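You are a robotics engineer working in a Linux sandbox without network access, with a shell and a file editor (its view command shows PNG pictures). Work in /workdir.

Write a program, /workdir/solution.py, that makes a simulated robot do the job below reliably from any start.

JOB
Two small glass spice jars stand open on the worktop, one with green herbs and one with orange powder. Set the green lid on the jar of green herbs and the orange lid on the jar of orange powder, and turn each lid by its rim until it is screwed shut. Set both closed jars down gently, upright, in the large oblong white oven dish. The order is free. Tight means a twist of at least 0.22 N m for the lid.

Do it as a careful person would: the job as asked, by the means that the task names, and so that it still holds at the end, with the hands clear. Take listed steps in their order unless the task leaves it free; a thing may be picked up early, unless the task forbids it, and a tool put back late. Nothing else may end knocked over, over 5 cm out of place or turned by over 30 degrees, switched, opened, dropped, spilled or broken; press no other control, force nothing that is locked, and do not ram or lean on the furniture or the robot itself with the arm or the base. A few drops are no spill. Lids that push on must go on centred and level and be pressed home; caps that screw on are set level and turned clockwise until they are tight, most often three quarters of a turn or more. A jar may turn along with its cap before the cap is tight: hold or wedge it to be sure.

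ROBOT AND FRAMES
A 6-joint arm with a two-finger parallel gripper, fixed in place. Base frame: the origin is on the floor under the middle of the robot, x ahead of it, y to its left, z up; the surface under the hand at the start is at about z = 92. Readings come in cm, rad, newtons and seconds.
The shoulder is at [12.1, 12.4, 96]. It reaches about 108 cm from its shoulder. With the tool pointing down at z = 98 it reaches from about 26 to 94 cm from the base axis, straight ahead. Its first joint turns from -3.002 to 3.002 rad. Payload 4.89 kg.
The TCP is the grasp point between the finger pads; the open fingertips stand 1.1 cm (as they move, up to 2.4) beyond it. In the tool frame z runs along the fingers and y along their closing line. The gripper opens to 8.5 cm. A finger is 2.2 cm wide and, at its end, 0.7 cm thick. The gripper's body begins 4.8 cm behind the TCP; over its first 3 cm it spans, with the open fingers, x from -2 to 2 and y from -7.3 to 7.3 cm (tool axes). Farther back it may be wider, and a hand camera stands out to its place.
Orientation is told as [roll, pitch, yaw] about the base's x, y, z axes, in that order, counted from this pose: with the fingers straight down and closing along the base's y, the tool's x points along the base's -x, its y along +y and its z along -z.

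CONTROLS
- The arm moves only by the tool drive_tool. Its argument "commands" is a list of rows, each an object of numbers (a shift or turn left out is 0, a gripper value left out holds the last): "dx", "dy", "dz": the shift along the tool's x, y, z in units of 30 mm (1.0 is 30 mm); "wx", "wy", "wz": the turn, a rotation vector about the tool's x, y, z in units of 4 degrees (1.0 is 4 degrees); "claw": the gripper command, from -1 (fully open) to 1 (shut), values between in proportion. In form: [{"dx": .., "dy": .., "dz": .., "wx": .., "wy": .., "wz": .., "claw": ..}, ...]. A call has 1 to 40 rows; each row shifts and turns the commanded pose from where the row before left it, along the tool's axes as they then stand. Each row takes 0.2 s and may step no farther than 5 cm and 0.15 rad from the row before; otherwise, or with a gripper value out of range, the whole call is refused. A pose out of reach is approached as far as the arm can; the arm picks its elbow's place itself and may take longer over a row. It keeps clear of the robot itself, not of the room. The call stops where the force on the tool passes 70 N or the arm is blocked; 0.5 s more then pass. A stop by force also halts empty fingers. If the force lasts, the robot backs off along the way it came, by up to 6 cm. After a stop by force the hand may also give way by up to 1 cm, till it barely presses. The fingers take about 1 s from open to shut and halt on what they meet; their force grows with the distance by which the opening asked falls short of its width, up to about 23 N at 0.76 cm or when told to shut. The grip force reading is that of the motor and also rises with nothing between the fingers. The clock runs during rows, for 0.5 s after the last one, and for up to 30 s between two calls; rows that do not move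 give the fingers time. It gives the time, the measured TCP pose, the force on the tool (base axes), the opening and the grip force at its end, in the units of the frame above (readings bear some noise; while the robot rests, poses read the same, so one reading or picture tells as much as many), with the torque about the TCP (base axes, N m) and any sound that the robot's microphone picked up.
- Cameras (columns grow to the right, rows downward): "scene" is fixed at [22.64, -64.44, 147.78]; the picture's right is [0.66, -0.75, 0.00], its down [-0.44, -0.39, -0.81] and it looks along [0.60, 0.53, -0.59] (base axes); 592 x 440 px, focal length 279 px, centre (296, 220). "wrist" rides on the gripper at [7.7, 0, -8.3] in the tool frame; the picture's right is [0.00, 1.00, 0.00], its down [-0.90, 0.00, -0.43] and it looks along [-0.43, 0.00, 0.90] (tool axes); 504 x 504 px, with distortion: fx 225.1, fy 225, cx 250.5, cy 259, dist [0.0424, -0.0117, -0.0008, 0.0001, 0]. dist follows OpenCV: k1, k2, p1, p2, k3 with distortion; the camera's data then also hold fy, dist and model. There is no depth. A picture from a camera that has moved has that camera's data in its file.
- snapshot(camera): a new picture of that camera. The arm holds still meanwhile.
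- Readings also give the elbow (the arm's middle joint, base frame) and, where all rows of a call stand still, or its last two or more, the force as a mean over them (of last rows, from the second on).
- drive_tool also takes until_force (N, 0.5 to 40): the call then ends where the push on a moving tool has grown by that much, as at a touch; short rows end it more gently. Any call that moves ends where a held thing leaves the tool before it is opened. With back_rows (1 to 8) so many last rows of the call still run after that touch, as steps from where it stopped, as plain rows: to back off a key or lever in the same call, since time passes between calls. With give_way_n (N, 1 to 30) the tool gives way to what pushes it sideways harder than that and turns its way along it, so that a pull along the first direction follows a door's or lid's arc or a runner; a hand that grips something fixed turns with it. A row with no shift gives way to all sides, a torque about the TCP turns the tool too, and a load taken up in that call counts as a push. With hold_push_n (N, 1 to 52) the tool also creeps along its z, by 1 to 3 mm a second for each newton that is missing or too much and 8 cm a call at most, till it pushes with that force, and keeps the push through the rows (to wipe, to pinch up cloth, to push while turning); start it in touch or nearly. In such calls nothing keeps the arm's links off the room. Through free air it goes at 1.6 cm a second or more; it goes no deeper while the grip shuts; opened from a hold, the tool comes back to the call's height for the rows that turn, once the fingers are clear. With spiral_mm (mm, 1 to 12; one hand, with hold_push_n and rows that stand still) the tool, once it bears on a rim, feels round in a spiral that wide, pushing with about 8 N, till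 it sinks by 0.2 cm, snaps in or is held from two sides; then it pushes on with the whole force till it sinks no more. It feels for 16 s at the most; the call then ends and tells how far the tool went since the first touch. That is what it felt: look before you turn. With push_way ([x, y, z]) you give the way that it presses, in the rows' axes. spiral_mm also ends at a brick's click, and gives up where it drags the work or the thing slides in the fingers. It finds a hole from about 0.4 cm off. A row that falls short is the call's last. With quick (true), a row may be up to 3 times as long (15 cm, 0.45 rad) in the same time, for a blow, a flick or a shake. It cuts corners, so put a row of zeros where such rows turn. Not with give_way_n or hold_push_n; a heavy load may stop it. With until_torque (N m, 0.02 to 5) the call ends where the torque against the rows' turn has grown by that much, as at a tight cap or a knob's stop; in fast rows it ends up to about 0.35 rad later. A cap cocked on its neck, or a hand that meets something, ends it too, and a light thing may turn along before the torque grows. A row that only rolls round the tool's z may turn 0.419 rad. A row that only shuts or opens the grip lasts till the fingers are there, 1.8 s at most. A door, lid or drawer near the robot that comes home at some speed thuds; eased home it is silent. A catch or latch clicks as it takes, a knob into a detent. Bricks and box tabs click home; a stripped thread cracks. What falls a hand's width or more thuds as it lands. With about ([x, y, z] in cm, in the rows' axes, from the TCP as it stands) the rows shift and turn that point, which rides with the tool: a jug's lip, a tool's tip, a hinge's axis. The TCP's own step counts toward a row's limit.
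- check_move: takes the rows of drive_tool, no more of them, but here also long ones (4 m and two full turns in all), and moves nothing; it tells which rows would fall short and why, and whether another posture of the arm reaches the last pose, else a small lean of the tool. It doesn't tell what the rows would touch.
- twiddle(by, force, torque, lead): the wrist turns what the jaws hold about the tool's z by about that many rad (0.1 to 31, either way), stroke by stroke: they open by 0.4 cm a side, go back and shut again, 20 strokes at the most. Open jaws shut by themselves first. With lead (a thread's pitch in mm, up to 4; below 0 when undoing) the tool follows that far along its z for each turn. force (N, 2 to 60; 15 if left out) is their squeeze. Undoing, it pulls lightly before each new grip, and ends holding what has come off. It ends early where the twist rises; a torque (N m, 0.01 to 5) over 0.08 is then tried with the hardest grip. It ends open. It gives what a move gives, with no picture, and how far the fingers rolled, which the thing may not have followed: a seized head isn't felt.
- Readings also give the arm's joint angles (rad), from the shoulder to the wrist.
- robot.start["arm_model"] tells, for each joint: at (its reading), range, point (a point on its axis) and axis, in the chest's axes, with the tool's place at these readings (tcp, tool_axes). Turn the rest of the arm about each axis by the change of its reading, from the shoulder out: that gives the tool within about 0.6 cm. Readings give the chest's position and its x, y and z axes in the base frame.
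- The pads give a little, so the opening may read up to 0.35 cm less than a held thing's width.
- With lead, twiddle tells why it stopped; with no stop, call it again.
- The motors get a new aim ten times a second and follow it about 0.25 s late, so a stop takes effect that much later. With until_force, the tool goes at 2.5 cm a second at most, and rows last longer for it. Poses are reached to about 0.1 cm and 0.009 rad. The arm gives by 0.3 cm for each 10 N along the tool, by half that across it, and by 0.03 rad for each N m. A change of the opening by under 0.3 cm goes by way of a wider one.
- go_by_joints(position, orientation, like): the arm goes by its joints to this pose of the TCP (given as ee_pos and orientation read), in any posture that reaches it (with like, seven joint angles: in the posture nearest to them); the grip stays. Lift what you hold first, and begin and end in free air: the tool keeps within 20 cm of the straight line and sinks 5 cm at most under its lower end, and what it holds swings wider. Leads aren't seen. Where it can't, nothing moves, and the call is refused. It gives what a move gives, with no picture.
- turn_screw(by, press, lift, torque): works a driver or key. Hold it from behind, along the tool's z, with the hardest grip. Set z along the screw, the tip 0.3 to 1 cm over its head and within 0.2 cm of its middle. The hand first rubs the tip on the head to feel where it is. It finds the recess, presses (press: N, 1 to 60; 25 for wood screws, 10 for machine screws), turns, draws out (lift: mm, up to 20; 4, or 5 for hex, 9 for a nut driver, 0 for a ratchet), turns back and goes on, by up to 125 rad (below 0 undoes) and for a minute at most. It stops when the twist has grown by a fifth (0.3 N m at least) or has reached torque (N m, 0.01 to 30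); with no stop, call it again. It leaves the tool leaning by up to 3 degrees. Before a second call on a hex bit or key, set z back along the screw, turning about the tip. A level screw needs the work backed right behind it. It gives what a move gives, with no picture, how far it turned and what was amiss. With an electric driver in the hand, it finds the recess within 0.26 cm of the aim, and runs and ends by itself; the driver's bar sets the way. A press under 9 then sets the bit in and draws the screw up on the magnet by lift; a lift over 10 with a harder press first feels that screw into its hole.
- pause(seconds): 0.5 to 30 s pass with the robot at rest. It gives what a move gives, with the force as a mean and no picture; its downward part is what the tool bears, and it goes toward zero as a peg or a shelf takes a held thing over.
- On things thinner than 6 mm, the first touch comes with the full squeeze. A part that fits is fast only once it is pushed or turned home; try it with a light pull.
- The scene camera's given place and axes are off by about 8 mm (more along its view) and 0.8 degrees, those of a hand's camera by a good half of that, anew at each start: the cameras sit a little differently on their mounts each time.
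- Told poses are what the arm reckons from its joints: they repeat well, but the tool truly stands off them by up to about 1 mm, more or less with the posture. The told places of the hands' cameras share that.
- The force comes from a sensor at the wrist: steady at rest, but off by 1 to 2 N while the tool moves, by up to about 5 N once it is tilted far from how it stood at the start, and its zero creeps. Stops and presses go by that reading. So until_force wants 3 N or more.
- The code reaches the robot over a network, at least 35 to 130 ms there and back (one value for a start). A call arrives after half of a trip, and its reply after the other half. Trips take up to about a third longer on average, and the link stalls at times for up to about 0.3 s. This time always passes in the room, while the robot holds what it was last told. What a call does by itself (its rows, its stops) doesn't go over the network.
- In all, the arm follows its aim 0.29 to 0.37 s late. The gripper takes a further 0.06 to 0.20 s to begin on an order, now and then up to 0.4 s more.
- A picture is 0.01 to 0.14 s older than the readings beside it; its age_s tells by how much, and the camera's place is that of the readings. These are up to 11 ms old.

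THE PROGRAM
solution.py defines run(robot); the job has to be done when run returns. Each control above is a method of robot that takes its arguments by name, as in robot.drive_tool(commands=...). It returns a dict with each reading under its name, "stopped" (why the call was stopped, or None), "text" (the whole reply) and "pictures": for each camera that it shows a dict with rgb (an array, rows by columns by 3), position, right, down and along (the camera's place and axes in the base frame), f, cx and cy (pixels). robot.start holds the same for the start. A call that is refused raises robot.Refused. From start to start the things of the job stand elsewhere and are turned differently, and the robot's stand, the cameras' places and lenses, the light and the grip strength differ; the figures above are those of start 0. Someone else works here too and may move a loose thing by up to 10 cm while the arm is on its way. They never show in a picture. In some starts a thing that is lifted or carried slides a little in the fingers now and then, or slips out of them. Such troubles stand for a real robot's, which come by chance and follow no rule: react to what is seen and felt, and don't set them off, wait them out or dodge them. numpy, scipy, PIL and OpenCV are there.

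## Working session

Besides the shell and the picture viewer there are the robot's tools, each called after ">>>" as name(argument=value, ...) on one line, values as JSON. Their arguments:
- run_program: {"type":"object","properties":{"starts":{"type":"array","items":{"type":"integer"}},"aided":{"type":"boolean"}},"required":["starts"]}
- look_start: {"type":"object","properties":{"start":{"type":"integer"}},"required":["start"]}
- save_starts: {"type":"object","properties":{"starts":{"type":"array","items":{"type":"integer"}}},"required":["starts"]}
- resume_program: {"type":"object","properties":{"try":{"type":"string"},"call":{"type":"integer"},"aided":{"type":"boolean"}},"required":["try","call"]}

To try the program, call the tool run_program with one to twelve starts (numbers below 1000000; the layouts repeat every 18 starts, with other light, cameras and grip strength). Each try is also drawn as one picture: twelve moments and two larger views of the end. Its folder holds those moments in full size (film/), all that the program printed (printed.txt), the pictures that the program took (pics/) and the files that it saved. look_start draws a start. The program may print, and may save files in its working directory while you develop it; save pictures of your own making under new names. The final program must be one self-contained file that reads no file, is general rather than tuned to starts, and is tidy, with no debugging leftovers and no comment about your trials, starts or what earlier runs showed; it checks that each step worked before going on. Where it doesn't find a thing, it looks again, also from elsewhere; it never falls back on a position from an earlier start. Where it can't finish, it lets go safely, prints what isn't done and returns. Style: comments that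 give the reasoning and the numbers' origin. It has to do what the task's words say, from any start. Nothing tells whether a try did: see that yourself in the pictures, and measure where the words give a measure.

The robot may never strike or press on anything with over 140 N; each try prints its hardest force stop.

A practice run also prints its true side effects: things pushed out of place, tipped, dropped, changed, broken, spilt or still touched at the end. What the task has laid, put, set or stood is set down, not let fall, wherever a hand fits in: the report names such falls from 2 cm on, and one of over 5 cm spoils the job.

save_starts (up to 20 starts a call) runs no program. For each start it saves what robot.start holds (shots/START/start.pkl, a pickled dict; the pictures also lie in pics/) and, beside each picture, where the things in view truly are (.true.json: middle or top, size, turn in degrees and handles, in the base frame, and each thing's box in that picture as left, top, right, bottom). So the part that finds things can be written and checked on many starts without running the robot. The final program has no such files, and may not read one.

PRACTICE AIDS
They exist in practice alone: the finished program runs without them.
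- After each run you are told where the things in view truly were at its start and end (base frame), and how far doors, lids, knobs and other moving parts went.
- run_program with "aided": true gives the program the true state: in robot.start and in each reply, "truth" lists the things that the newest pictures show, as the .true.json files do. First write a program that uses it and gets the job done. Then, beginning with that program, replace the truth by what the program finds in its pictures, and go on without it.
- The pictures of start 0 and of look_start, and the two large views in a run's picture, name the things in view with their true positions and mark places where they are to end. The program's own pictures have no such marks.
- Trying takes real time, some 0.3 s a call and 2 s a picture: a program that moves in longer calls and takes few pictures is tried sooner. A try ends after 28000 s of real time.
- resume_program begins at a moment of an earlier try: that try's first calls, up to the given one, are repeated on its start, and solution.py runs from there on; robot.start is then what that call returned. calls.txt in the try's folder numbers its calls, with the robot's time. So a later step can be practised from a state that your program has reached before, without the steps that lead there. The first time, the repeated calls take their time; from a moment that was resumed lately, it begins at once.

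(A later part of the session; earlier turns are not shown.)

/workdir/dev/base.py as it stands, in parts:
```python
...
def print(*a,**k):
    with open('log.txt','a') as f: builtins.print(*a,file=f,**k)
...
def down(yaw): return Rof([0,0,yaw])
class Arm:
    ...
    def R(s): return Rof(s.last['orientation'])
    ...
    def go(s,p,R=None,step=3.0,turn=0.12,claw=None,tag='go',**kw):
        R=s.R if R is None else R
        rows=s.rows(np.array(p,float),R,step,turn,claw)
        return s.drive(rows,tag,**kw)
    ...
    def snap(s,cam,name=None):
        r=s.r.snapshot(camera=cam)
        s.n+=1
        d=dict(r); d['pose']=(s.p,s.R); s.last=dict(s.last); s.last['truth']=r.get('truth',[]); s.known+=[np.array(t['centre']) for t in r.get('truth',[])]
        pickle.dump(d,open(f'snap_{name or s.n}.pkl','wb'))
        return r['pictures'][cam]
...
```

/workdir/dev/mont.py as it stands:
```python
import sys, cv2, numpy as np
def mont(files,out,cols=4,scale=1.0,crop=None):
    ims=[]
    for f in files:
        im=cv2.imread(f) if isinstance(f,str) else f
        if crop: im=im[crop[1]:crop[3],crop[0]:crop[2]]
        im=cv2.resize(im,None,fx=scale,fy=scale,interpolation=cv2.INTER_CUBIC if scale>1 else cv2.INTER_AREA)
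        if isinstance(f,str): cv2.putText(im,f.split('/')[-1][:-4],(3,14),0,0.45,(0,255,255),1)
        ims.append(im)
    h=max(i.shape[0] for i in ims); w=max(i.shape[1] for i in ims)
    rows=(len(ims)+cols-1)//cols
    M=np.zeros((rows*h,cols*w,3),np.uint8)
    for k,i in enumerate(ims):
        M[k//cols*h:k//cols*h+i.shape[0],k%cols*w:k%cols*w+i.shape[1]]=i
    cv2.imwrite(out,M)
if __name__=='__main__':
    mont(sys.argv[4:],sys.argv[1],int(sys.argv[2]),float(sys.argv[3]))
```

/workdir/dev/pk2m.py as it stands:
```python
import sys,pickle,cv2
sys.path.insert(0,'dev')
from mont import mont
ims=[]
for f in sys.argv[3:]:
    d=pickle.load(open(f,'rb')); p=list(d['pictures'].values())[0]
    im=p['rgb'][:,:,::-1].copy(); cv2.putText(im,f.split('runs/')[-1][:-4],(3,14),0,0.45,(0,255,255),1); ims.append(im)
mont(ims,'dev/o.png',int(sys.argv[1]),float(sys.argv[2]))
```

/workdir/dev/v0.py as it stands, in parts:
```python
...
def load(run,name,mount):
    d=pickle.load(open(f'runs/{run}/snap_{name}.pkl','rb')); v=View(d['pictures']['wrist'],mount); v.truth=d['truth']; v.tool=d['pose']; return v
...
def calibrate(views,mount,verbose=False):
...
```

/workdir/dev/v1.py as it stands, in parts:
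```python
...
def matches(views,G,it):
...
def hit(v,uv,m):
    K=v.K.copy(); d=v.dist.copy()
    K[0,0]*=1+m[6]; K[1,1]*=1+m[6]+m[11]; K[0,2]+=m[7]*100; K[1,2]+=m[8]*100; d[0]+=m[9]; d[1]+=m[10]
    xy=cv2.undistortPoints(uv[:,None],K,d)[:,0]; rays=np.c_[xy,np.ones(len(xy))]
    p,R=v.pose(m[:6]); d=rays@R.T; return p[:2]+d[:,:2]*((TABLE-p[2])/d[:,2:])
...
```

```bash
cd /workdir; ls runs/010_start0/film runs/010_start0/; python3 - <<'EOF'
import pickle,numpy as np
s=pickle.load(open('shots/0/start.pkl','rb'))
print(list(s)); print(s['arm_model'])
for i in range(18):
    s=pickle.load(open(f'shots/{i}/start.pkl','rb')); print(i,s['ee_pos'],s['orientation'],s['joint angles'],s['chest position'])
EOF
```

```text
runs/010_start0/:
calls.txt
film
film.png
log.txt
pics
printed.txt
snap_1.pkl
solution.py

runs/010_start0/film:
00_55s.png
01_55s.png
02_63s.png
03_63s.png
04_69s.png
05_69s.png
06_74s.png
07_74s.png
08_80s.png
09_80s.png
10_84s.png
11_84s.png
['stopped', 'text', 'time', 'ee_pos', 'orientation', 'ft_force', 'moment', 'opening', 'finger_force', 'joint angles', 'elbow', 'chest position', 'chest axes', 'pictures', 'arm_model']
{'at': [-0.4578, -0.18239, 0.0, 1.41791, 1.23482, 1.57097, -0.45832], 'range': [[-2.96706, 2.96706], [-1.65806, 1.95477], [0.0, 0.0], [0.03491, 2.86234], [-1.15192, 4.76475], [-2.96706, 2.96706], [-3.05433, 3.05433]], 'point': [[6.0, 0.0, 0.0], [12.1, 12.38, 0.0], [12.1, 12.38, 0.0], [-0.61, 4.04, 41.79], [32.6, -12.33, 54.7], [38.21, -0.93, 54.7], [47.17, -5.35, 44.69]], 'axis': [[0.0, 0.0, 1.0], [0.4421, 0.897, 0.0], [0.0, 0.0, 0.0], [0.4421, 0.897, 0.0], [-0.4421, -0.897, 0.0], [-0.897, 0.4421, 0.0006], [-0.0007, 0.0001, -1.0]], 'slides': [False, False, False, False, False, False, False], 'tcp': [47.16, -5.35, 30.49], 'tool_axes': [[-1.0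, -0.0004, 0.0007], [-0.0004, 1.0, 0.0001], [-0.0007, 0.0001, -1.0]]}
0 [47.15, -5.35, 126.49] [0.0, 0.0, 0.0] [-0.457, -0.183, 0.0, 1.417, 1.234, 1.571, -0.459] [-0.01, 0.01, 96.01]
1 [54.68, -7.23, 121.99] [-0.002, -0.002, 0.0] [-0.422, -0.026, 0.0, 1.4, 1.375, 1.571, -0.424] [-0.01, -0.01, 96.01]
2 [52.09, -9.21, 119.88] [0.0, 0.0, 0.0] [-0.487, -0.087, 0.0, 1.511, 1.424, 1.571, -0.487] [0.01, -0.01, 96.0]
3 [52.43, -19.92, 118.8] [0.0, 0.0, 0.003] [-0.674, -0.005, 0.0, 1.461, 1.456, 1.571, -0.675] [0.01, 0.01, 96.0]
4 [41.7, 22.64, 124.47] [0.0, -0.002, 0.0] [0.243, -0.18, 0.0, 1.471, 1.293, 1.571, 0.243] [-0.01, -0.01, 96.0]
5 [43.32, -19.4, 125.99] [-0.001, -0.001, 0.0] [-0.805, -0.175, 0.0, 1.426, 1.253, 1.571, -0.803] [-0.01, 0.0, 96.0]
6 [32.22, 21.62, 126.58] [0.0, 0.0, 0.0] [0.284, -0.361, 0.0, 1.538, 1.178, 1.571, 0.284] [-0.02, -0.01, 96.01]
7 [53.51, 16.66, 119.76] [0.0, 0.002, 0.002] [0.066, -0.007, 0.0, 1.436, 1.429, 1.571, 0.065] [-0.01, -0.0, 96.01]
8 [52.37, -20.02, 121.56] [0.0, 0.0, 0.002] [-0.677, 0.003, 0.0, 1.381, 1.384, 1.571, -0.677] [0.0, -0.01, 96.02]
9 [43.68, 18.55, 122.66] [0.0, 0.0, 0.0] [0.133, -0.197, 0.0, 1.531, 1.333, 1.571, 0.133] [-0.01, 0.02, 96.01]
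10 [47.29, -3.74, 126.92] [0.0, 0.0, 0.0] [-0.419, -0.182, 0.0, 1.405, 1.225, 1.571, -0.421] [-0.01, -0.01, 96.0]
11 [30.89, -35.27, 125.63] [0.0, 0.0, 0.0] [-1.272, -0.15, 0.0, 1.415, 1.265, 1.571, -1.272] [0.0, 0.0, 95.99]
12 [34.72, -32.22, 129.55] [0.0, 0.0, 0.0] [-1.159, -0.117, 0.0, 1.281, 1.164, 1.571, -1.159] [0.0, 0.01, 95.99]
13 [45.16, -11.03, 127.68] [0.0, 0.0, 0.002] [-0.611, -0.192, 0.0, 1.393, 1.201, 1.571, -0.611] [-0.02, -0.01, 95.99]
14 [49.61, -9.9, 119.97] [0.0, 0.0, 0.002] [-0.527, -0.143, 0.0, 1.557, 1.414, 1.571, -0.529] [-0.01, -0.01, 96.01]
15 [47.43, -0.32, 124.51] [0.0, 0.0, 0.002] [-0.339, -0.199, 0.0, 1.484, 1.285, 1.571, -0.339] [0.02, 0.0, 96.02]
16 [47.33, -2.41, 127.34] [-0.002, 0.0, 0.0] [-0.387, -0.18, 0.0, 1.393, 1.215, 1.573, -0.387] [-0.0, 0.0, 95.97]
17 [47.23, -26.0, 121.82] [0.0, 0.0, -0.002] [-0.841, -0.038, 0.0, 1.414, 1.375, 1.571, -0.841] [0.0, -0.02, 96.0]
```

View /workdir/runs/010_start0/film.png

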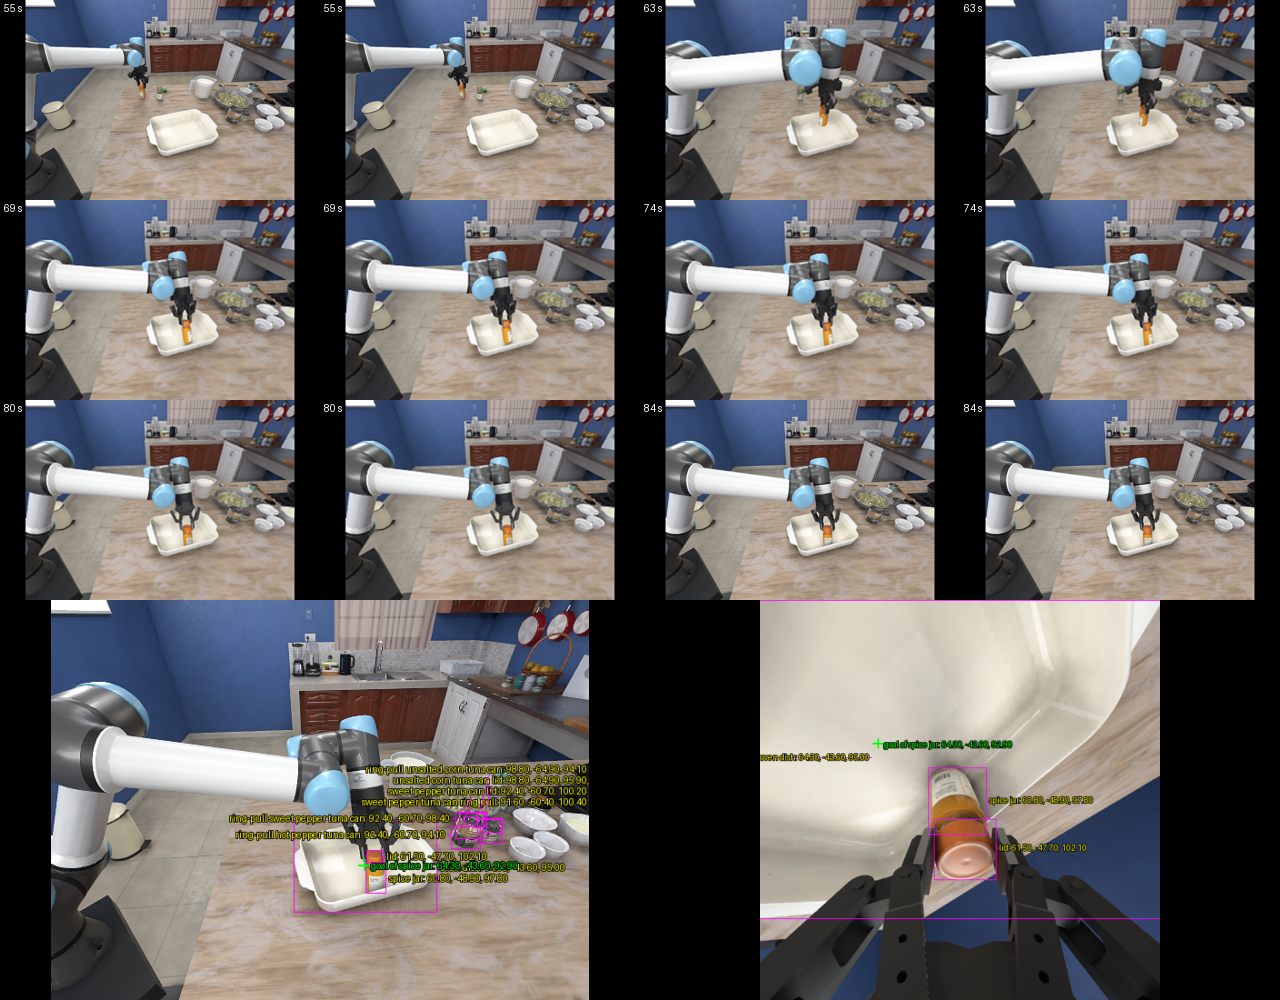

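```bash
cd /workdir; python3 - <<'EOF'
import cv2,sys,glob
sys.path.insert(0,'dev')
from mont import mont
fs=['runs/010_start0/film/02_63s.png','runs/010_start0/film/04_69s.png','runs/010_start0/film/10_84s.png']+sorted(glob.glob('runs/009_start0/film/*'))[2::4]
ims=[cv2.imread(f) for f in fs]; print(ims[0].shape)
mont([i[130:330,270:430] for i in ims],'dev/o.png',3,3)
EOF
```

```text
(400, 640, 3)
```

View /workdir/dev/o.png

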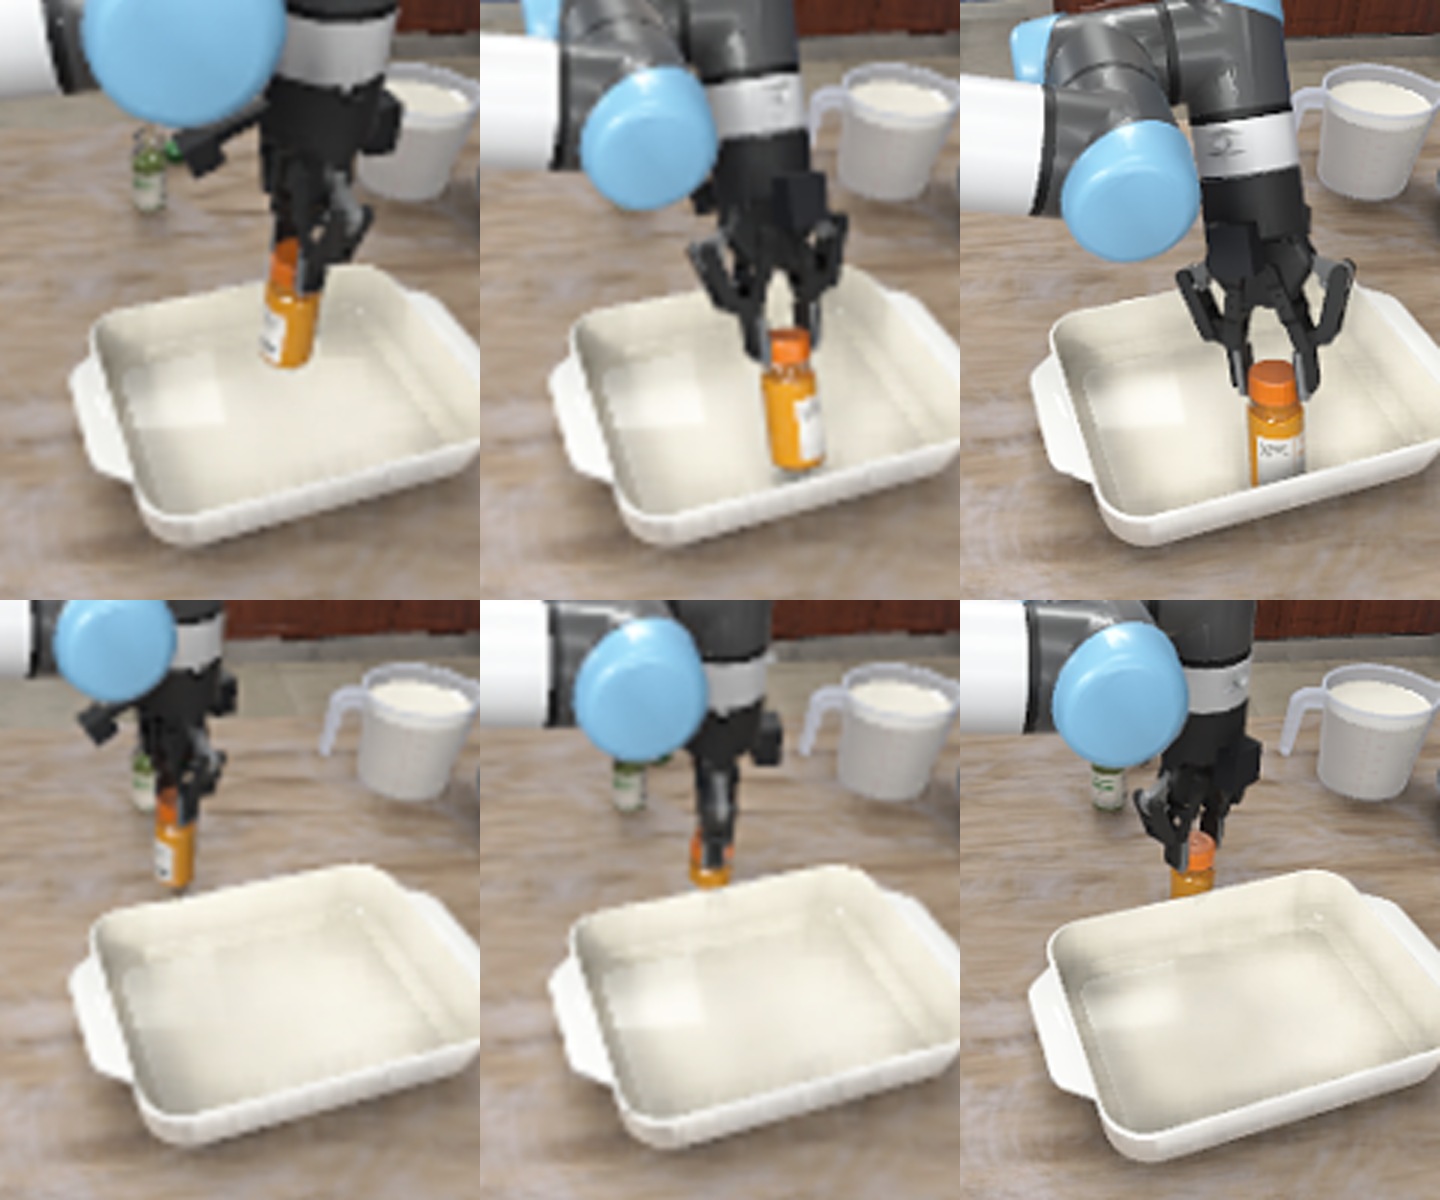

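```bash
cd /workdir; cat dev/base.py > solution.py; cat >> solution.py <<'EOF'
def run(robot):
    a=Arm(robot)
    pickle.dump({'pictures':robot.start['pictures'],'truth':robot.start.get('truth'),'pose':(a.p,a.R)},open('snap_v0.pkl','wb'))
    cur=0.0
    for k,(r,az,z,dy) in enumerate([(64,0.15,124,-1.4),(68,-0.2,124,-1.4),(64,-0.6,124,-1.4),(66,-0.45,124,0),(64,-0.95,124,1.4),(68,-0.6,124,1.4),(64,-0.25,124,1.4)]):
        a.go([6+r*np.cos(az),r*np.sin(az),z],down(az+dy),step=4,turn=0.14)
        a.snap('wrist',f'v{k+1}')
EOF
```

```text
(no output)
```

>>> run_program(starts=[18,19,20,21,22,23,24,25,26], aided=true)

```text
start 18: the program ran to its end; ended at 18 s after 14 calls; force stops 0; side effects: none; picture: runs/011_start18/film.png
truly, at the start (base frame, cm): spice jar middle [81.4, -14.0, 97.0], turned -74.0 degrees; spice jar middle [75.0, -2.4, 97.0], turned -159.0 degrees; oven dish middle [64.4, -43.5, 95.0], turned 147.0 degrees; lid middle [75.7, 6.4, 92.9], turned -45.0 degrees; lid middle [91.9, -9.9, 92.9], turned -45.0 degrees
truly, at the end (base frame, cm): spice jar middle [81.4, -14.0, 97.0], turned -74.0 degrees; spice jar middle [75.0, -2.4, 97.0], turned -159.0 degrees; oven dish middle [64.4, -43.5, 95.0], turned 147.0 degrees; lid middle [75.7, 6.4, 92.9], turned -45.0 degrees; lid middle [91.9, -9.9, 92.9], turned -45.0 degrees
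truly, parts that move: sweet pepper tuna can ring pull turns from 0 (shut) to 95 (open) degrees: -0 at the start, -0 to -0 on the way, -0 at the end

start 19: the program ran to its end; ended at 16 s after 14 calls; force stops 0; side effects: none; picture: runs/011_start19/film.png
truly, at the start (base frame, cm): spice jar middle [88.3, -22.8, 97.0], turned 125.0 degrees; spice jar middle [61.7, -10.9, 97.0], turned 20.0 degrees; oven dish middle [49.2, -27.5, 95.0], turned 156.0 degrees; lid middle [72.1, 2.9, 92.9], turned -45.0 degrees
truly, at the end (base frame, cm): spice jar middle [88.3, -22.8, 97.0], turned 125.0 degrees; spice jar middle [61.7, -10.9, 97.0], turned 20.0 degrees; oven dish middle [49.2, -27.5, 95.0], turned 156.0 degrees; lid middle [72.1, 2.9, 92.9], turned -45.0 degrees; lid middle [88.4, -13.4, 92.9], turned -45.0 degrees
truly, parts that move: sweet pepper tuna can ring pull turns from 0 (shut) to 95 (open) degrees: -0 at the start, -0 to -0 on the way, -0 at the end

start 20: the program ran to its end; ended at 16 s after 14 calls; force stops 0; side effects: none; picture: runs/011_start20/film.png
truly, at the start (base frame, cm): spice jar middle [84.5, -17.0, 97.0], turned 89.0 degrees; spice jar middle [56.4, -5.4, 97.0], turned -127.0 degrees; oven dish middle [52.1, -35.4, 95.0], turned -93.0 degrees; lid middle [65.1, 9.9, 92.9], turned -45.0 degrees
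truly, at the end (base frame, cm): spice jar middle [84.5, -17.0, 97.0], turned 89.0 degrees; spice jar middle [56.4, -5.4, 97.0], turned -127.0 degrees; oven dish middle [52.1, -35.4, 95.0], turned -93.0 degrees; lid middle [81.3, -6.4, 92.9], turned -45.0 degrees; lid middle [65.1, 9.9, 92.9], turned -45.0 degrees; measuring jug middle [94.9, -29.7, 98.3], turned -51.0 degrees
truly, parts that move: sweet pepper tuna can ring pull turns from 0 (shut) to 95 (open) degrees: -0 at the start, -0 to -0 on the way, -0 at the end; unsalted corn tuna can ring pull turns from 0 (shut) to 95 (open) degrees: -0 at the start, -0 to -0 on the way, -0 at the end

start 21: the program ran to its end; ended at 21 s after 14 calls; force stops 0; side effects: none; picture: runs/011_start21/film.png
truly, at the start (base frame, cm): spice jar middle [91.6, -24.2, 97.0], turned -151.0 degrees; spice jar middle [73.1, -18.5, 97.0], turned -172.0 degrees; oven dish middle [52.2, -51.0, 95.0], turned -1.0 degrees; lid middle [72.1, 2.9, 92.9], turned -45.0 degrees
truly, at the end (base frame, cm): spice jar middle [91.6, -24.2, 97.0], turned -151.0 degrees; spice jar middle [73.1, -18.5, 97.0], turned -172.0 degrees; oven dish middle [52.2, -51.0, 95.0], turned -1.0 degrees; lid middle [72.1, 2.9, 92.9], turned -45.0 degrees; lid middle [88.4, -13.4, 92.9], turned -45.0 degrees
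truly, parts that move: sweet pepper tuna can ring pull turns from 0 (shut) to 95 (open) degrees: -0 at the start, -0 to -0 on the way, -0 at the end

start 22: the program ran to its end; ended at 20 s after 14 calls; force stops 0; side effects: none; picture: runs/011_start22/film.png
truly, at the start (base frame, cm): spice jar middle [70.4, -18.4, 97.0], turned -140.0 degrees; spice jar middle [68.2, -5.1, 97.0], turned -79.0 degrees; oven dish middle [55.4, -29.9, 95.0], turned -33.0 degrees
truly, at the end (base frame, cm): spice jar middle [70.4, -18.4, 97.0], turned -140.0 degrees; spice jar middle [68.2, -5.1, 97.0], turned -79.0 degrees; oven dish middle [55.4, -29.9, 95.0], turned -33.0 degrees; lid middle [81.3, -6.3, 92.9], turned -45.0 degrees; lid middle [65.0, 9.9, 92.9], turned -45.0 degrees; measuring jug middle [94.9, -29.6, 98.3], turned -51.0 degrees
truly, parts that move: sweet pepper tuna can ring pull turns from 0 (shut) to 95 (open) degrees: -0 at the start, -0 to -0 on the way, -0 at the end; unsalted corn tuna can ring pull turns from 0 (shut) to 95 (open) degrees: -0 at the start, -0 to -0 on the way, -0 at the end

start 23: the program ran to its end; ended at 17 s after 14 calls; force stops 0; side effects: none; picture: runs/011_start23/film.png
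truly, at the start (base frame, cm): spice jar middle [78.8, -10.1, 97.0], turned -63.0 degrees; spice jar middle [71.1, -3.9, 97.0], turned 119.0 degrees; oven dish middle [50.7, -21.4, 95.0], turned -165.0 degrees
truly, at the end (base frame, cm): spice jar middle [78.8, -10.1, 97.0], turned -63.0 degrees; spice jar middle [71.1, -3.9, 97.0], turned 119.0 degrees; oven dish middle [50.7, -21.4, 95.0], turned -165.0 degrees; lid middle [88.4, -6.3, 92.9], turned -45.0 degrees; lid middle [72.1, 9.9, 92.9], turned -45.0 degrees
truly, parts that move: sweet pepper tuna can ring pull turns from 0 (shut) to 95 (open) degrees: -0 at the start, -0 to -0 on the way, -0 at the end

start 24: the program ran to its end; ended at 19 s after 14 calls; force stops 0; side effects: none; picture: runs/011_start24/film.png
truly, at the start (base frame, cm): spice jar middle [82.6, -22.7, 97.0], turned -158.0 degrees; spice jar middle [80.5, -6.8, 97.0], turned 136.0 degrees; oven dish middle [43.0, -38.6, 95.0], turned -59.0 degrees
truly, at the end (base frame, cm): spice jar middle [82.6, -22.7, 97.0], turned -158.0 degrees; spice jar middle [80.5, -6.8, 97.0], turned 136.0 degrees; oven dish middle [43.0, -38.6, 95.0], turned -59.0 degrees; lid middle [88.4, -6.3, 92.9], turned -45.0 degrees; lid middle [72.1, 9.9, 92.9], turned -45.0 degrees
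truly, parts that move: sweet pepper tuna can ring pull turns from 0 (shut) to 95 (open) degrees: -0 at the start, -0 to -0 on the way, -0 at the end

start 25: the program ran to its end; ended at 17 s after 14 calls; force stops 0; side effects: none; picture: runs/011_start25/film.png
truly, at the start (base frame, cm): spice jar middle [86.8, -22.0, 97.0], turned 44.0 degrees; spice jar middle [77.6, -4.8, 97.0], turned 47.0 degrees; oven dish middle [55.9, -43.1, 95.0], turned -160.0 degrees; lid middle [68.6, 6.4, 92.9], turned -45.0 degrees
truly, at the end (base frame, cm): spice jar middle [86.8, -22.0, 97.0], turned 44.0 degrees; spice jar middle [77.6, -4.8, 97.0], turned 47.0 degrees; oven dish middle [55.9, -43.1, 95.0], turned -160.0 degrees; lid middle [84.9, -9.9, 92.9], turned -45.0 degrees; lid middle [68.6, 6.4, 92.9], turned -45.0 degrees; measuring jug middle [98.4, -33.2, 98.3], turned -51.0 degrees
truly, parts that move: sweet pepper tuna can ring pull turns from 0 (shut) to 95 (open) degrees: -0 at the start, -0 to -0 on the way, -0 at the end

start 26: the program ran to its end; ended at 17 s after 14 calls; force stops 0; side effects: none; picture: runs/011_start26/film.png
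truly, at the start (base frame, cm): spice jar middle [70.4, -32.2, 97.0], turned 159.0 degrees; spice jar middle [73.5, -17.7, 97.0], turned -117.0 degrees; oven dish middle [38.3, -35.5, 95.0], turned 125.0 degrees; lid middle [68.6, -0.7, 92.9], turned -45.0 degrees
truly, at the end (base frame, cm): spice jar middle [70.4, -32.2, 97.0], turned 159.0 degrees; spice jar middle [73.5, -17.7, 97.0], turned -117.0 degrees; oven dish middle [38.3, -35.5, 95.0], turned 125.0 degrees; lid middle [68.6, -0.7, 92.9], turned -45.0 degrees; lid middle [84.9, -16.9, 92.9], turned -45.0 degrees
truly, parts that move: sweet pepper tuna can ring pull turns from 0 (shut) to 95 (open) degrees: -0 at the start, -0 to -0 on the way, -0 at the end
```

```bash
cd /workdir; ls runs | tail -12; ls runs/011_start18; tail -12 solution.py
```

```text
008_start0
009_start0
010_start0
011_start18
011_start19
011_start20
011_start21
011_start22
011_start23
011_start24
011_start25
011_start26
calls.txt
film
film.png
log.txt
pics
printed.txt
snap_v0.pkl
snap_v1.pkl
snap_v2.pkl
snap_v3.pkl
snap_v4.pkl
snap_v5.pkl
snap_v6.pkl
snap_v7.pkl
solution.py
    print('     ',out,'rel',(out[1][2]-out[0][2])%360 if len(out)>1 else '')
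def extra(a):
    ls=a.last['text'].split('\n')
    k=[i for i,l in enumerate(ls) if l.startswith('chest axes')][0]
    print('      >>',ls[k+1:], [l for l in ls[:k] if l.split(':')[0] not in ('time','ee_pos','orientation','ft_force','moment','opening','finger_force','joint angles','elbow','chest position',"joints allow a turn about the tool's z of")])
def run(robot):
    a=Arm(robot)
    pickle.dump({'pictures':robot.start['pictures'],'truth':robot.start.get('truth'),'pose':(a.p,a.R)},open('snap_v0.pkl','wb'))
    cur=0.0
    for k,(r,az,z,dy) in enumerate([(64,0.15,124,-1.4),(68,-0.2,124,-1.4),(64,-0.6,124,-1.4),(66,-0.45,124,0),(64,-0.95,124,1.4),(68,-0.6,124,1.4),(64,-0.25,124,1.4)]):
        a.go([6+r*np.cos(az),r*np.sin(az),z],down(az+dy),step=4,turn=0.14)
        a.snap('wrist',f'v{k+1}')
```

>>> run_program(starts=[27,28,29,30,31,32,33,34,35], aided=true)

```text
start 27: the program ran to its end; ended at 17 s after 14 calls; force stops 0; side effects: none; picture: runs/012_start27/film.png
truly, at the start (base frame, cm): spice jar middle [64.4, -18.4, 97.0], turned 125.0 degrees; spice jar middle [58.8, -6.6, 97.0], turned 175.0 degrees; oven dish middle [41.4, -30.2, 95.0], turned 99.0 degrees; lid middle [65.1, 2.9, 92.9], turned -45.0 degrees
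truly, at the end (base frame, cm): spice jar middle [64.4, -18.4, 97.0], turned 125.0 degrees; spice jar middle [58.8, -6.6, 97.0], turned 175.0 degrees; oven dish middle [41.4, -30.2, 95.0], turned 99.0 degrees; lid middle [81.3, -13.4, 92.9], turned -45.0 degrees; lid middle [65.1, 2.9, 92.9], turned -45.0 degrees; measuring jug middle [94.9, -36.7, 98.3], turned -51.0 degrees
truly, parts that move: sweet pepper tuna can ring pull turns from 0 (shut) to 95 (open) degrees: -0 at the start, -0 to -0 on the way, -0 at the end

start 28: the program ran to its end; ended at 19 s after 14 calls; force stops 0; side effects: none; picture: runs/012_start28/film.png
truly, at the start (base frame, cm): spice jar middle [74.5, -21.9, 97.0], turned 89.0 degrees; spice jar middle [69.2, -16.2, 97.0], turned 75.0 degrees; oven dish middle [40.2, -41.3, 95.0], turned -152.0 degrees
truly, at the end (base frame, cm): spice jar middle [74.5, -21.9, 97.0], turned 89.0 degrees; spice jar middle [69.2, -16.2, 97.0], turned 75.0 degrees; oven dish middle [40.2, -41.3, 95.0], turned -152.0 degrees; lid middle [72.1, 2.9, 92.9], turned -45.0 degrees; lid middle [88.4, -13.4, 92.9], turned -45.0 degrees
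truly, parts that move: sweet pepper tuna can ring pull turns from 0 (shut) to 95 (open) degrees: -0 at the start, -0 to -0 on the way, -0 at the end

start 29: the program ran to its end; ended at 17 s after 14 calls; force stops 0; side effects: none; picture: runs/012_start29/film.png
truly, at the start (base frame, cm): spice jar middle [84.4, -18.1, 97.0], turned -26.0 degrees; spice jar middle [59.4, -9.6, 97.0], turned 29.0 degrees; oven dish middle [67.2, -44.4, 95.0], turned -167.0 degrees; lid middle [68.6, 6.4, 92.9], turned -45.0 degrees
truly, at the end (base frame, cm): spice jar middle [84.4, -18.1, 97.0], turned -26.0 degrees; spice jar middle [59.4, -9.6, 97.0], turned 29.0 degrees; oven dish middle [67.2, -44.4, 95.0], turned -167.0 degrees; lid middle [84.9, -9.9, 92.9], turned -45.0 degrees; lid middle [68.6, 6.4, 92.9], turned -45.0 degrees; measuring jug middle [98.4, -33.2, 98.3], turned -51.0 degrees
truly, parts that move: sweet pepper tuna can ring pull turns from 0 (shut) to 95 (open) degrees: -0 at the start, -0 to -0 on the way, -0 at the end

start 30: the program ran to its end; ended at 18 s after 14 calls; force stops 0; side effects: none; picture: runs/012_start30/film.png
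truly, at the start (base frame, cm): spice jar middle [79.5, -16.8, 97.0], turned -42.0 degrees; spice jar middle [65.3, -10.0, 97.0], turned 177.0 degrees; oven dish middle [63.9, -49.1, 95.0], turned 109.0 degrees
truly, at the end (base frame, cm): spice jar middle [79.5, -16.8, 97.0], turned -42.0 degrees; spice jar middle [65.3, -10.0, 97.0], turned 177.0 degrees; oven dish middle [63.9, -49.1, 95.0], turned 109.0 degrees; lid middle [75.7, 6.4, 92.9], turned -45.0 degrees; lid middle [91.9, -9.9, 92.9], turned -45.0 degrees
truly, parts that move: sweet pepper tuna can ring pull turns from 0 (shut) to 95 (open) degrees: -0 at the start, -0 to -0 on the way, -0 at the end

start 31: the program ran to its end; ended at 18 s after 14 calls; force stops 0; side effects: none; picture: runs/012_start31/film.png
truly, at the start (base frame, cm): spice jar middle [84.7, -34.0, 97.0], turned 24.0 degrees; spice jar middle [76.6, -16.3, 97.0], turned 33.0 degrees; oven dish middle [53.2, -54.7, 95.0], turned -95.0 degrees
truly, at the end (base frame, cm): spice jar middle [84.7, -34.0, 97.0], turned 24.0 degrees; spice jar middle [76.6, -16.3, 97.0], turned 33.0 degrees; oven dish middle [53.2, -54.7, 95.0], turned -95.0 degrees; lid middle [68.6, -0.7, 92.9], turned -45.0 degrees; lid middle [84.9, -16.9, 92.9], turned -45.0 degrees
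truly, parts that move: sweet pepper tuna can ring pull turns from 0 (shut) to 95 (open) degrees: -0 at the start, -0 to -0 on the way, -0 at the end

start 32: the program ran to its end; ended at 19 s after 14 calls; force stops 0; side effects: none; picture: runs/012_start32/film.png
truly, at the start (base frame, cm): spice jar middle [85.0, -22.3, 97.0], turned -150.0 degrees; spice jar middle [72.1, -8.5, 97.0], turned 64.0 degrees; oven dish middle [64.2, -43.8, 95.0], turned -80.0 degrees
truly, at the end (base frame, cm): spice jar middle [85.0, -22.3, 97.0], turned -150.0 degrees; spice jar middle [72.1, -8.5, 97.0], turned 64.0 degrees; oven dish middle [64.2, -43.8, 95.0], turned -80.0 degrees; lid middle [84.9, -9.9, 92.9], turned -45.0 degrees; lid middle [68.6, 6.4, 92.9], turned -45.0 degrees; measuring jug middle [98.4, -33.2, 98.3], turned -51.0 degrees
truly, parts that move: sweet pepper tuna can ring pull turns from 0 (shut) to 95 (open) degrees: -0 at the start, -0 to -0 on the way, -0 at the end

start 33: the program ran to its end; ended at 18 s after 14 calls; force stops 0; side effects: none; picture: runs/012_start33/film.png
truly, at the start (base frame, cm): spice jar middle [84.8, -26.2, 97.0], turned 125.0 degrees; spice jar middle [74.1, -22.6, 97.0], turned 90.0 degrees; oven dish middle [57.5, -47.0, 95.0], turned 5.0 degrees
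truly, at the end (base frame, cm): spice jar middle [84.8, -26.2, 97.0], turned 125.0 degrees; spice jar middle [74.1, -22.6, 97.0], turned 90.0 degrees; oven dish middle [57.5, -47.0, 95.0], turned 5.0 degrees; lid middle [68.6, -0.7, 92.9], turned -45.0 degrees; lid middle [84.9, -17.0, 92.9], turned -45.0 degrees
truly, parts that move: sweet pepper tuna can ring pull turns from 0 (shut) to 95 (open) degrees: -0 at the start, -0 to -0 on the way, -0 at the end

start 34: the program ran to its end; ended at 17 s after 14 calls; force stops 0; side effects: none; picture: runs/012_start34/film.png
truly, at the start (base frame, cm): spice jar middle [91.5, -21.6, 97.0], turned 110.0 degrees; spice jar middle [75.2, -17.3, 97.0], turned -129.0 degrees; oven dish middle [54.4, -38.4, 95.0], turned -54.0 degrees; lid middle [72.1, 2.9, 92.9], turned -45.0 degrees
truly, at the end (base frame, cm): spice jar middle [91.5, -21.6, 97.0], turned 110.0 degrees; spice jar middle [75.2, -17.3, 97.0], turned -129.0 degrees; oven dish middle [54.4, -38.4, 95.0], turned -54.0 degrees; lid middle [72.1, 2.9, 92.9], turned -45.0 degrees; lid middle [88.4, -13.4, 92.9], turned -45.0 degrees
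truly, parts that move: sweet pepper tuna can ring pull turns from 0 (shut) to 95 (open) degrees: -0 at the start, -0 to -0 on the way, -0 at the end

start 35: the program ran to its end; ended at 18 s after 14 calls; force stops 0; side effects: none; picture: runs/012_start35/film.png
truly, at the start (base frame, cm): spice jar middle [82.0, -20.0, 97.0], turned -179.0 degrees; spice jar middle [77.6, -11.6, 97.0], turned 99.0 degrees; oven dish middle [54.2, -44.8, 95.0], turned -88.0 degrees
truly, at the end (base frame, cm): spice jar middle [82.0, -20.0, 97.0], turned -179.0 degrees; spice jar middle [77.6, -11.6, 97.0], turned 99.0 degrees; oven dish middle [54.2, -44.8, 95.0], turned -88.0 degrees; lid middle [88.4, -6.3, 92.9], turned -45.0 degrees; lid middle [72.1, 9.9, 92.9], turned -45.0 degrees
truly, parts that move: sweet pepper tuna can ring pull turns from 0 (shut) to 95 (open) degrees: -0 at the start, -0 to -0 on the way, -0 at the end
```

```bash
cd /workdir; python3 dev/pk2m.py 6 0.62 runs/01[12]_start*/snap_v2.pkl
```

```text
(no output)
```

View /workdir/dev/o.png

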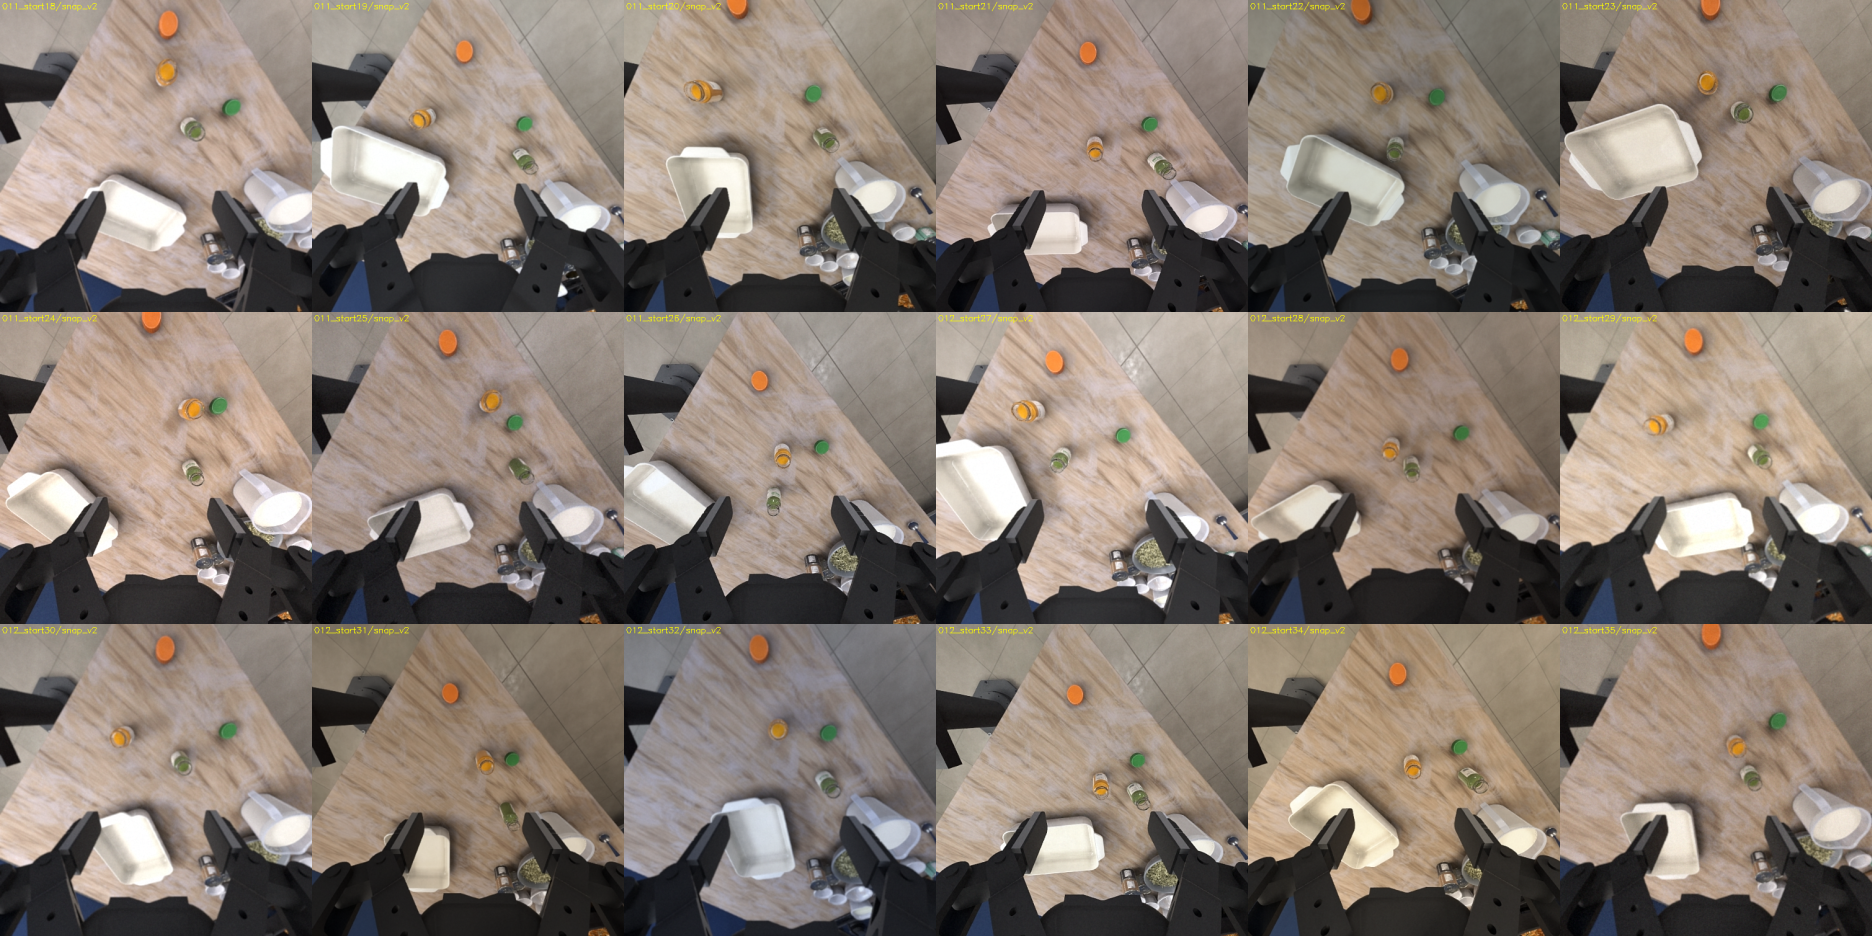

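```bash
cd /workdir; cat > dev/v2.py <<'EOF'
from v1 import *
import glob
for run in sorted(glob.glob('runs/01[12]_start*')):
    run=run[5:]; mount=np.zeros(6)
    V=[load(run,f'v{i}',mount) for i in range(8)]
    v=V[1]; p,R=v.tool
    G=calibrate(V,mount)
    print(run[-2:],'cam',R.T@(v.tp-p),'ax',R.T@v.tR[:,2],v.rgb.shape[:2],np.array([v.K[0,0],v.K[1,1],v.K[0,2],v.K[1,2]]),v.dist)
    obs=matches(V,G,1)
    for n in (6,9):
        def res(x):
            m=np.r_[x,np.zeros(12-n)]
            return np.concatenate([(hit(*a,m)-hit(*b,m)).ravel() for a,b in obs])
        sol=least_squares(res,np.r_[mount,np.zeros(n-6)],loss='cauchy',f_scale=0.07,x_scale=[1,1,1]+[.02]*(n-3))
        print('     ',n,sol.x[:3],np.degrees(sol.x[3:6]),sol.x[6:]*100,round(np.median(abs(res(sol.x))),4),len(res(sol.x))//2)
EOF
python3 dev/v2.py
```

```text
18 cam [ 7.525  0.024 -8.26 ] ax [-0.429 -0.     0.903] (504, 504) [225.1 225.  250.5 259. ] [ 0.042 -0.012 -0.001  0.     0.   ]
      6 [-0.257 -0.162  0.668] [-0.223  0.165  0.198] [] 0.0357 9679
      9 [-0.294 -0.186  0.392] [-0.378  0.152  0.211] [ 0.674 -0.261  0.485] 0.0346 9679
19 cam [ 7.666  0.115 -8.239] ax [-0.429  0.001  0.903] (504, 504) [225.1 225.  250.5 259. ] [ 0.042 -0.012 -0.001  0.     0.   ]
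      6 [ 0.195  0.253 -0.683] [-0.061 -0.429 -0.684] [] 0.0355 8575
      9 [ 0.168  0.212 -1.396] [-0.45  -0.454 -0.668] [ 1.629 -0.259  1.35 ] 0.0345 8575
20 cam [ 7.734  0.117 -8.226] ax [-0.431 -0.     0.902] (504, 504) [225.1 225.  250.5 259. ] [ 0.042 -0.012 -0.001  0.     0.   ]
      6 [-0.031 -0.041  0.147] [-0.315  0.014 -0.236] [] 0.032 9981
      9 [-0.087 -0.07   0.063] [-0.35  -0.006 -0.214] [ 0.207 -0.375 -0.026] 0.03 9981
21 cam [ 7.757  0.067 -8.266] ax [-0.431  0.003  0.902] (504, 504) [225.1 225.  250.5 259. ] [ 0.042 -0.012 -0.001  0.     0.   ]
      6 [-0.063 -0.264 -0.519] [ 0.124 -0.287  0.16 ] [] 0.044 10803
      9 [-0.113 -0.256 -0.028] [ 0.413 -0.311  0.18 ] [-1.145 -0.353 -1.092] 0.0429 10803
22 cam [ 7.636  0.11  -8.246] ax [-0.431  0.001  0.902] (504, 504) [225.1 225.  250.5 259. ] [ 0.042 -0.012 -0.001  0.     0.   ]
      6 [ 0.233 -0.307 -0.022] [-0.014 -0.035 -0.115] [] 0.04 10314
      9 [ 0.166 -0.335  0.386] [ 0.237 -0.056 -0.092] [-0.945 -0.433 -1.144] 0.0369 10314
23 cam [ 7.691 -0.091 -8.284] ax [-0.431  0.001  0.903] (504, 504) [225.1 225.  250.5 259. ] [ 0.042 -0.012 -0.001  0.     0.   ]
      6 [-0.068 -0.014 -0.198] [-0.184 -0.268 -0.087] [] 0.0436 11690
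      9 [-0.139 -0.055 -0.348] [-0.251 -0.306 -0.051] [ 0.37  -0.512  0.043] 0.042 11690
24 cam [ 7.637  0.056 -8.31 ] ax [-0.43   0.001  0.903] (504, 504) [225.1 225.  250.5 259. ] [ 0.042 -0.012 -0.001  0.     0.   ]
      6 [-0.225  0.145 -0.264] [ 0.167  0.099 -0.558] [] 0.036 12402
      9 [-0.272  0.122 -0.239] [ 0.194  0.077 -0.534] [-0.044 -0.33  -0.231] 0.0352 12402
25 cam [ 7.694 -0.114 -8.26 ] ax [-0.431  0.001  0.902] (504, 504) [225.1 225.  250.5 259. ] [ 0.042 -0.012 -0.001  0.     0.   ]
      6 [-0.082 -0.268 -0.363] [-0.233 -0.304 -0.388] [] 0.0668 10328
      9 [-0.127 -0.241 -1.487] [-0.903 -0.327 -0.375] [ 2.533 -0.391  2.9  ] 0.0665 10328
26 cam [ 7.697  0.13  -8.28 ] ax [-0.431  0.002  0.902] (504, 504) [225.1 225.  250.5 259. ] [ 0.042 -0.012 -0.001  0.     0.   ]
      6 [-0.249  0.242 -0.141] [-0.154  0.45   0.237] [] 0.0415 10110
      9 [-0.334  0.203 -0.423] [-0.298  0.406  0.284] [ 0.667 -0.604  0.36 ] 0.0392 10110
27 cam [ 7.634 -0.079 -8.26 ] ax [-0.431  0.001  0.903] (504, 504) [225.1 225.  250.5 259. ] [ 0.042 -0.012 -0.001  0.     0.   ]
      6 [-0.207  0.017  0.237] [-0.118 -0.155  0.04 ] [] 0.0405 10313
      9 [-0.275 -0.039  0.33 ] [-0.037 -0.204  0.078] [-0.18  -0.547 -0.63 ] 0.0381 10313
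28 cam [ 7.608  0.141 -8.251] ax [-0.43  -0.001  0.903] (504, 504) [225.1 225.  250.5 259. ] [ 0.042 -0.012 -0.001  0.     0.   ]
      6 [-0.131  0.472 -0.18 ] [-0.092 -0.178 -0.132] [] 0.0389 10335
      9 [-0.195  0.435 -0.79 ] [-0.437 -0.215 -0.092] [ 1.405 -0.48   1.19 ] 0.0371 10335
29 cam [ 7.72   0.125 -8.265] ax [-0.431  0.001  0.902] (504, 504) [225.1 225.  250.5 259. ] [ 0.042 -0.012 -0.001  0.     0.   ]
      6 [ 0.091  0.057 -0.516] [-0.299  0.093 -0.129] [] 0.0469 9324
      9 [ 0.046  0.067 -1.091] [-0.642  0.084 -0.121] [ 1.3   -0.287  1.446] 0.0464 9324
30 cam [ 7.726  0.067 -8.235] ax [-0.431 -0.001  0.903] (504, 504) [225.1 225.  250.5 259. ] [ 0.042 -0.012 -0.001  0.     0.   ]
      6 [0.369 0.054 0.187] [-0.048 -0.102  0.596] [] 0.0737 10767
      9 [ 0.298  0.099 -0.24 ] [-0.308 -0.123  0.613] [ 0.974 -0.493  1.305] 0.0724 10767
31 cam [ 7.567 -0.103 -8.287] ax [-0.429  0.002  0.903] (504, 504) [225.1 225.  250.5 259. ] [ 0.042 -0.012 -0.001  0.     0.   ]
      6 [-0.429 -0.2   -0.246] [-0.222 -0.099  0.19 ] [] 0.0318 11072
      9 [-0.464 -0.222 -1.403] [-0.869 -0.11   0.205] [ 2.665 -0.23   2.529] 0.0311 11072
32 cam [ 7.767  0.001 -8.263] ax [-0.43   0.001  0.903] (504, 504) [225.1 225.  250.5 259. ] [ 0.042 -0.012 -0.001  0.     0.   ]
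      6 [-0.348 -0.121  1.021] [-0.054 -0.178 -0.172] [] 0.0387 10101
      9 [-0.403 -0.16   0.608] [-0.284 -0.205 -0.153] [ 1.006 -0.443  0.695] 0.0366 10101
33 cam [ 7.533  0.037 -8.22 ] ax [-0.43  -0.     0.903] (504, 504) [225.1 225.  250.5 259. ] [ 0.042 -0.012 -0.001  0.     0.   ]
      6 [-0.341  0.109 -0.021] [ 0.325 -0.469  0.179] [] 0.0337 9756
      9 [-0.389  0.061 -0.4  ] [ 0.13 -0.5   0.2 ] [ 0.908 -0.411  0.497] 0.0324 9756
34 cam [ 7.618 -0.092 -8.268] ax [-0.43   0.002  0.903] (504, 504) [225.1 225.  250.5 259. ] [ 0.042 -0.012 -0.001  0.     0.   ]
      6 [-0.096  0.24   0.016] [0.047 0.231 0.29 ] [] 0.0385 8930
      9 [-0.174  0.214  0.652] [0.432 0.188 0.329] [-1.451 -0.592 -1.64 ] 0.0345 8930
35 cam [ 7.712  0.096 -8.276] ax [-0.432  0.002  0.902] (504, 504) [225.1 225.  250.5 259. ] [ 0.042 -0.012 -0.001  0.     0.   ]
      6 [ 0.027 -0.354 -0.468] [ 0.179 -0.466 -0.365] [] 0.0699 10671
      9 [-0.043 -0.367 -1.657] [-0.491 -0.528 -0.331] [ 2.657 -0.688  2.636] 0.0668 10671
```

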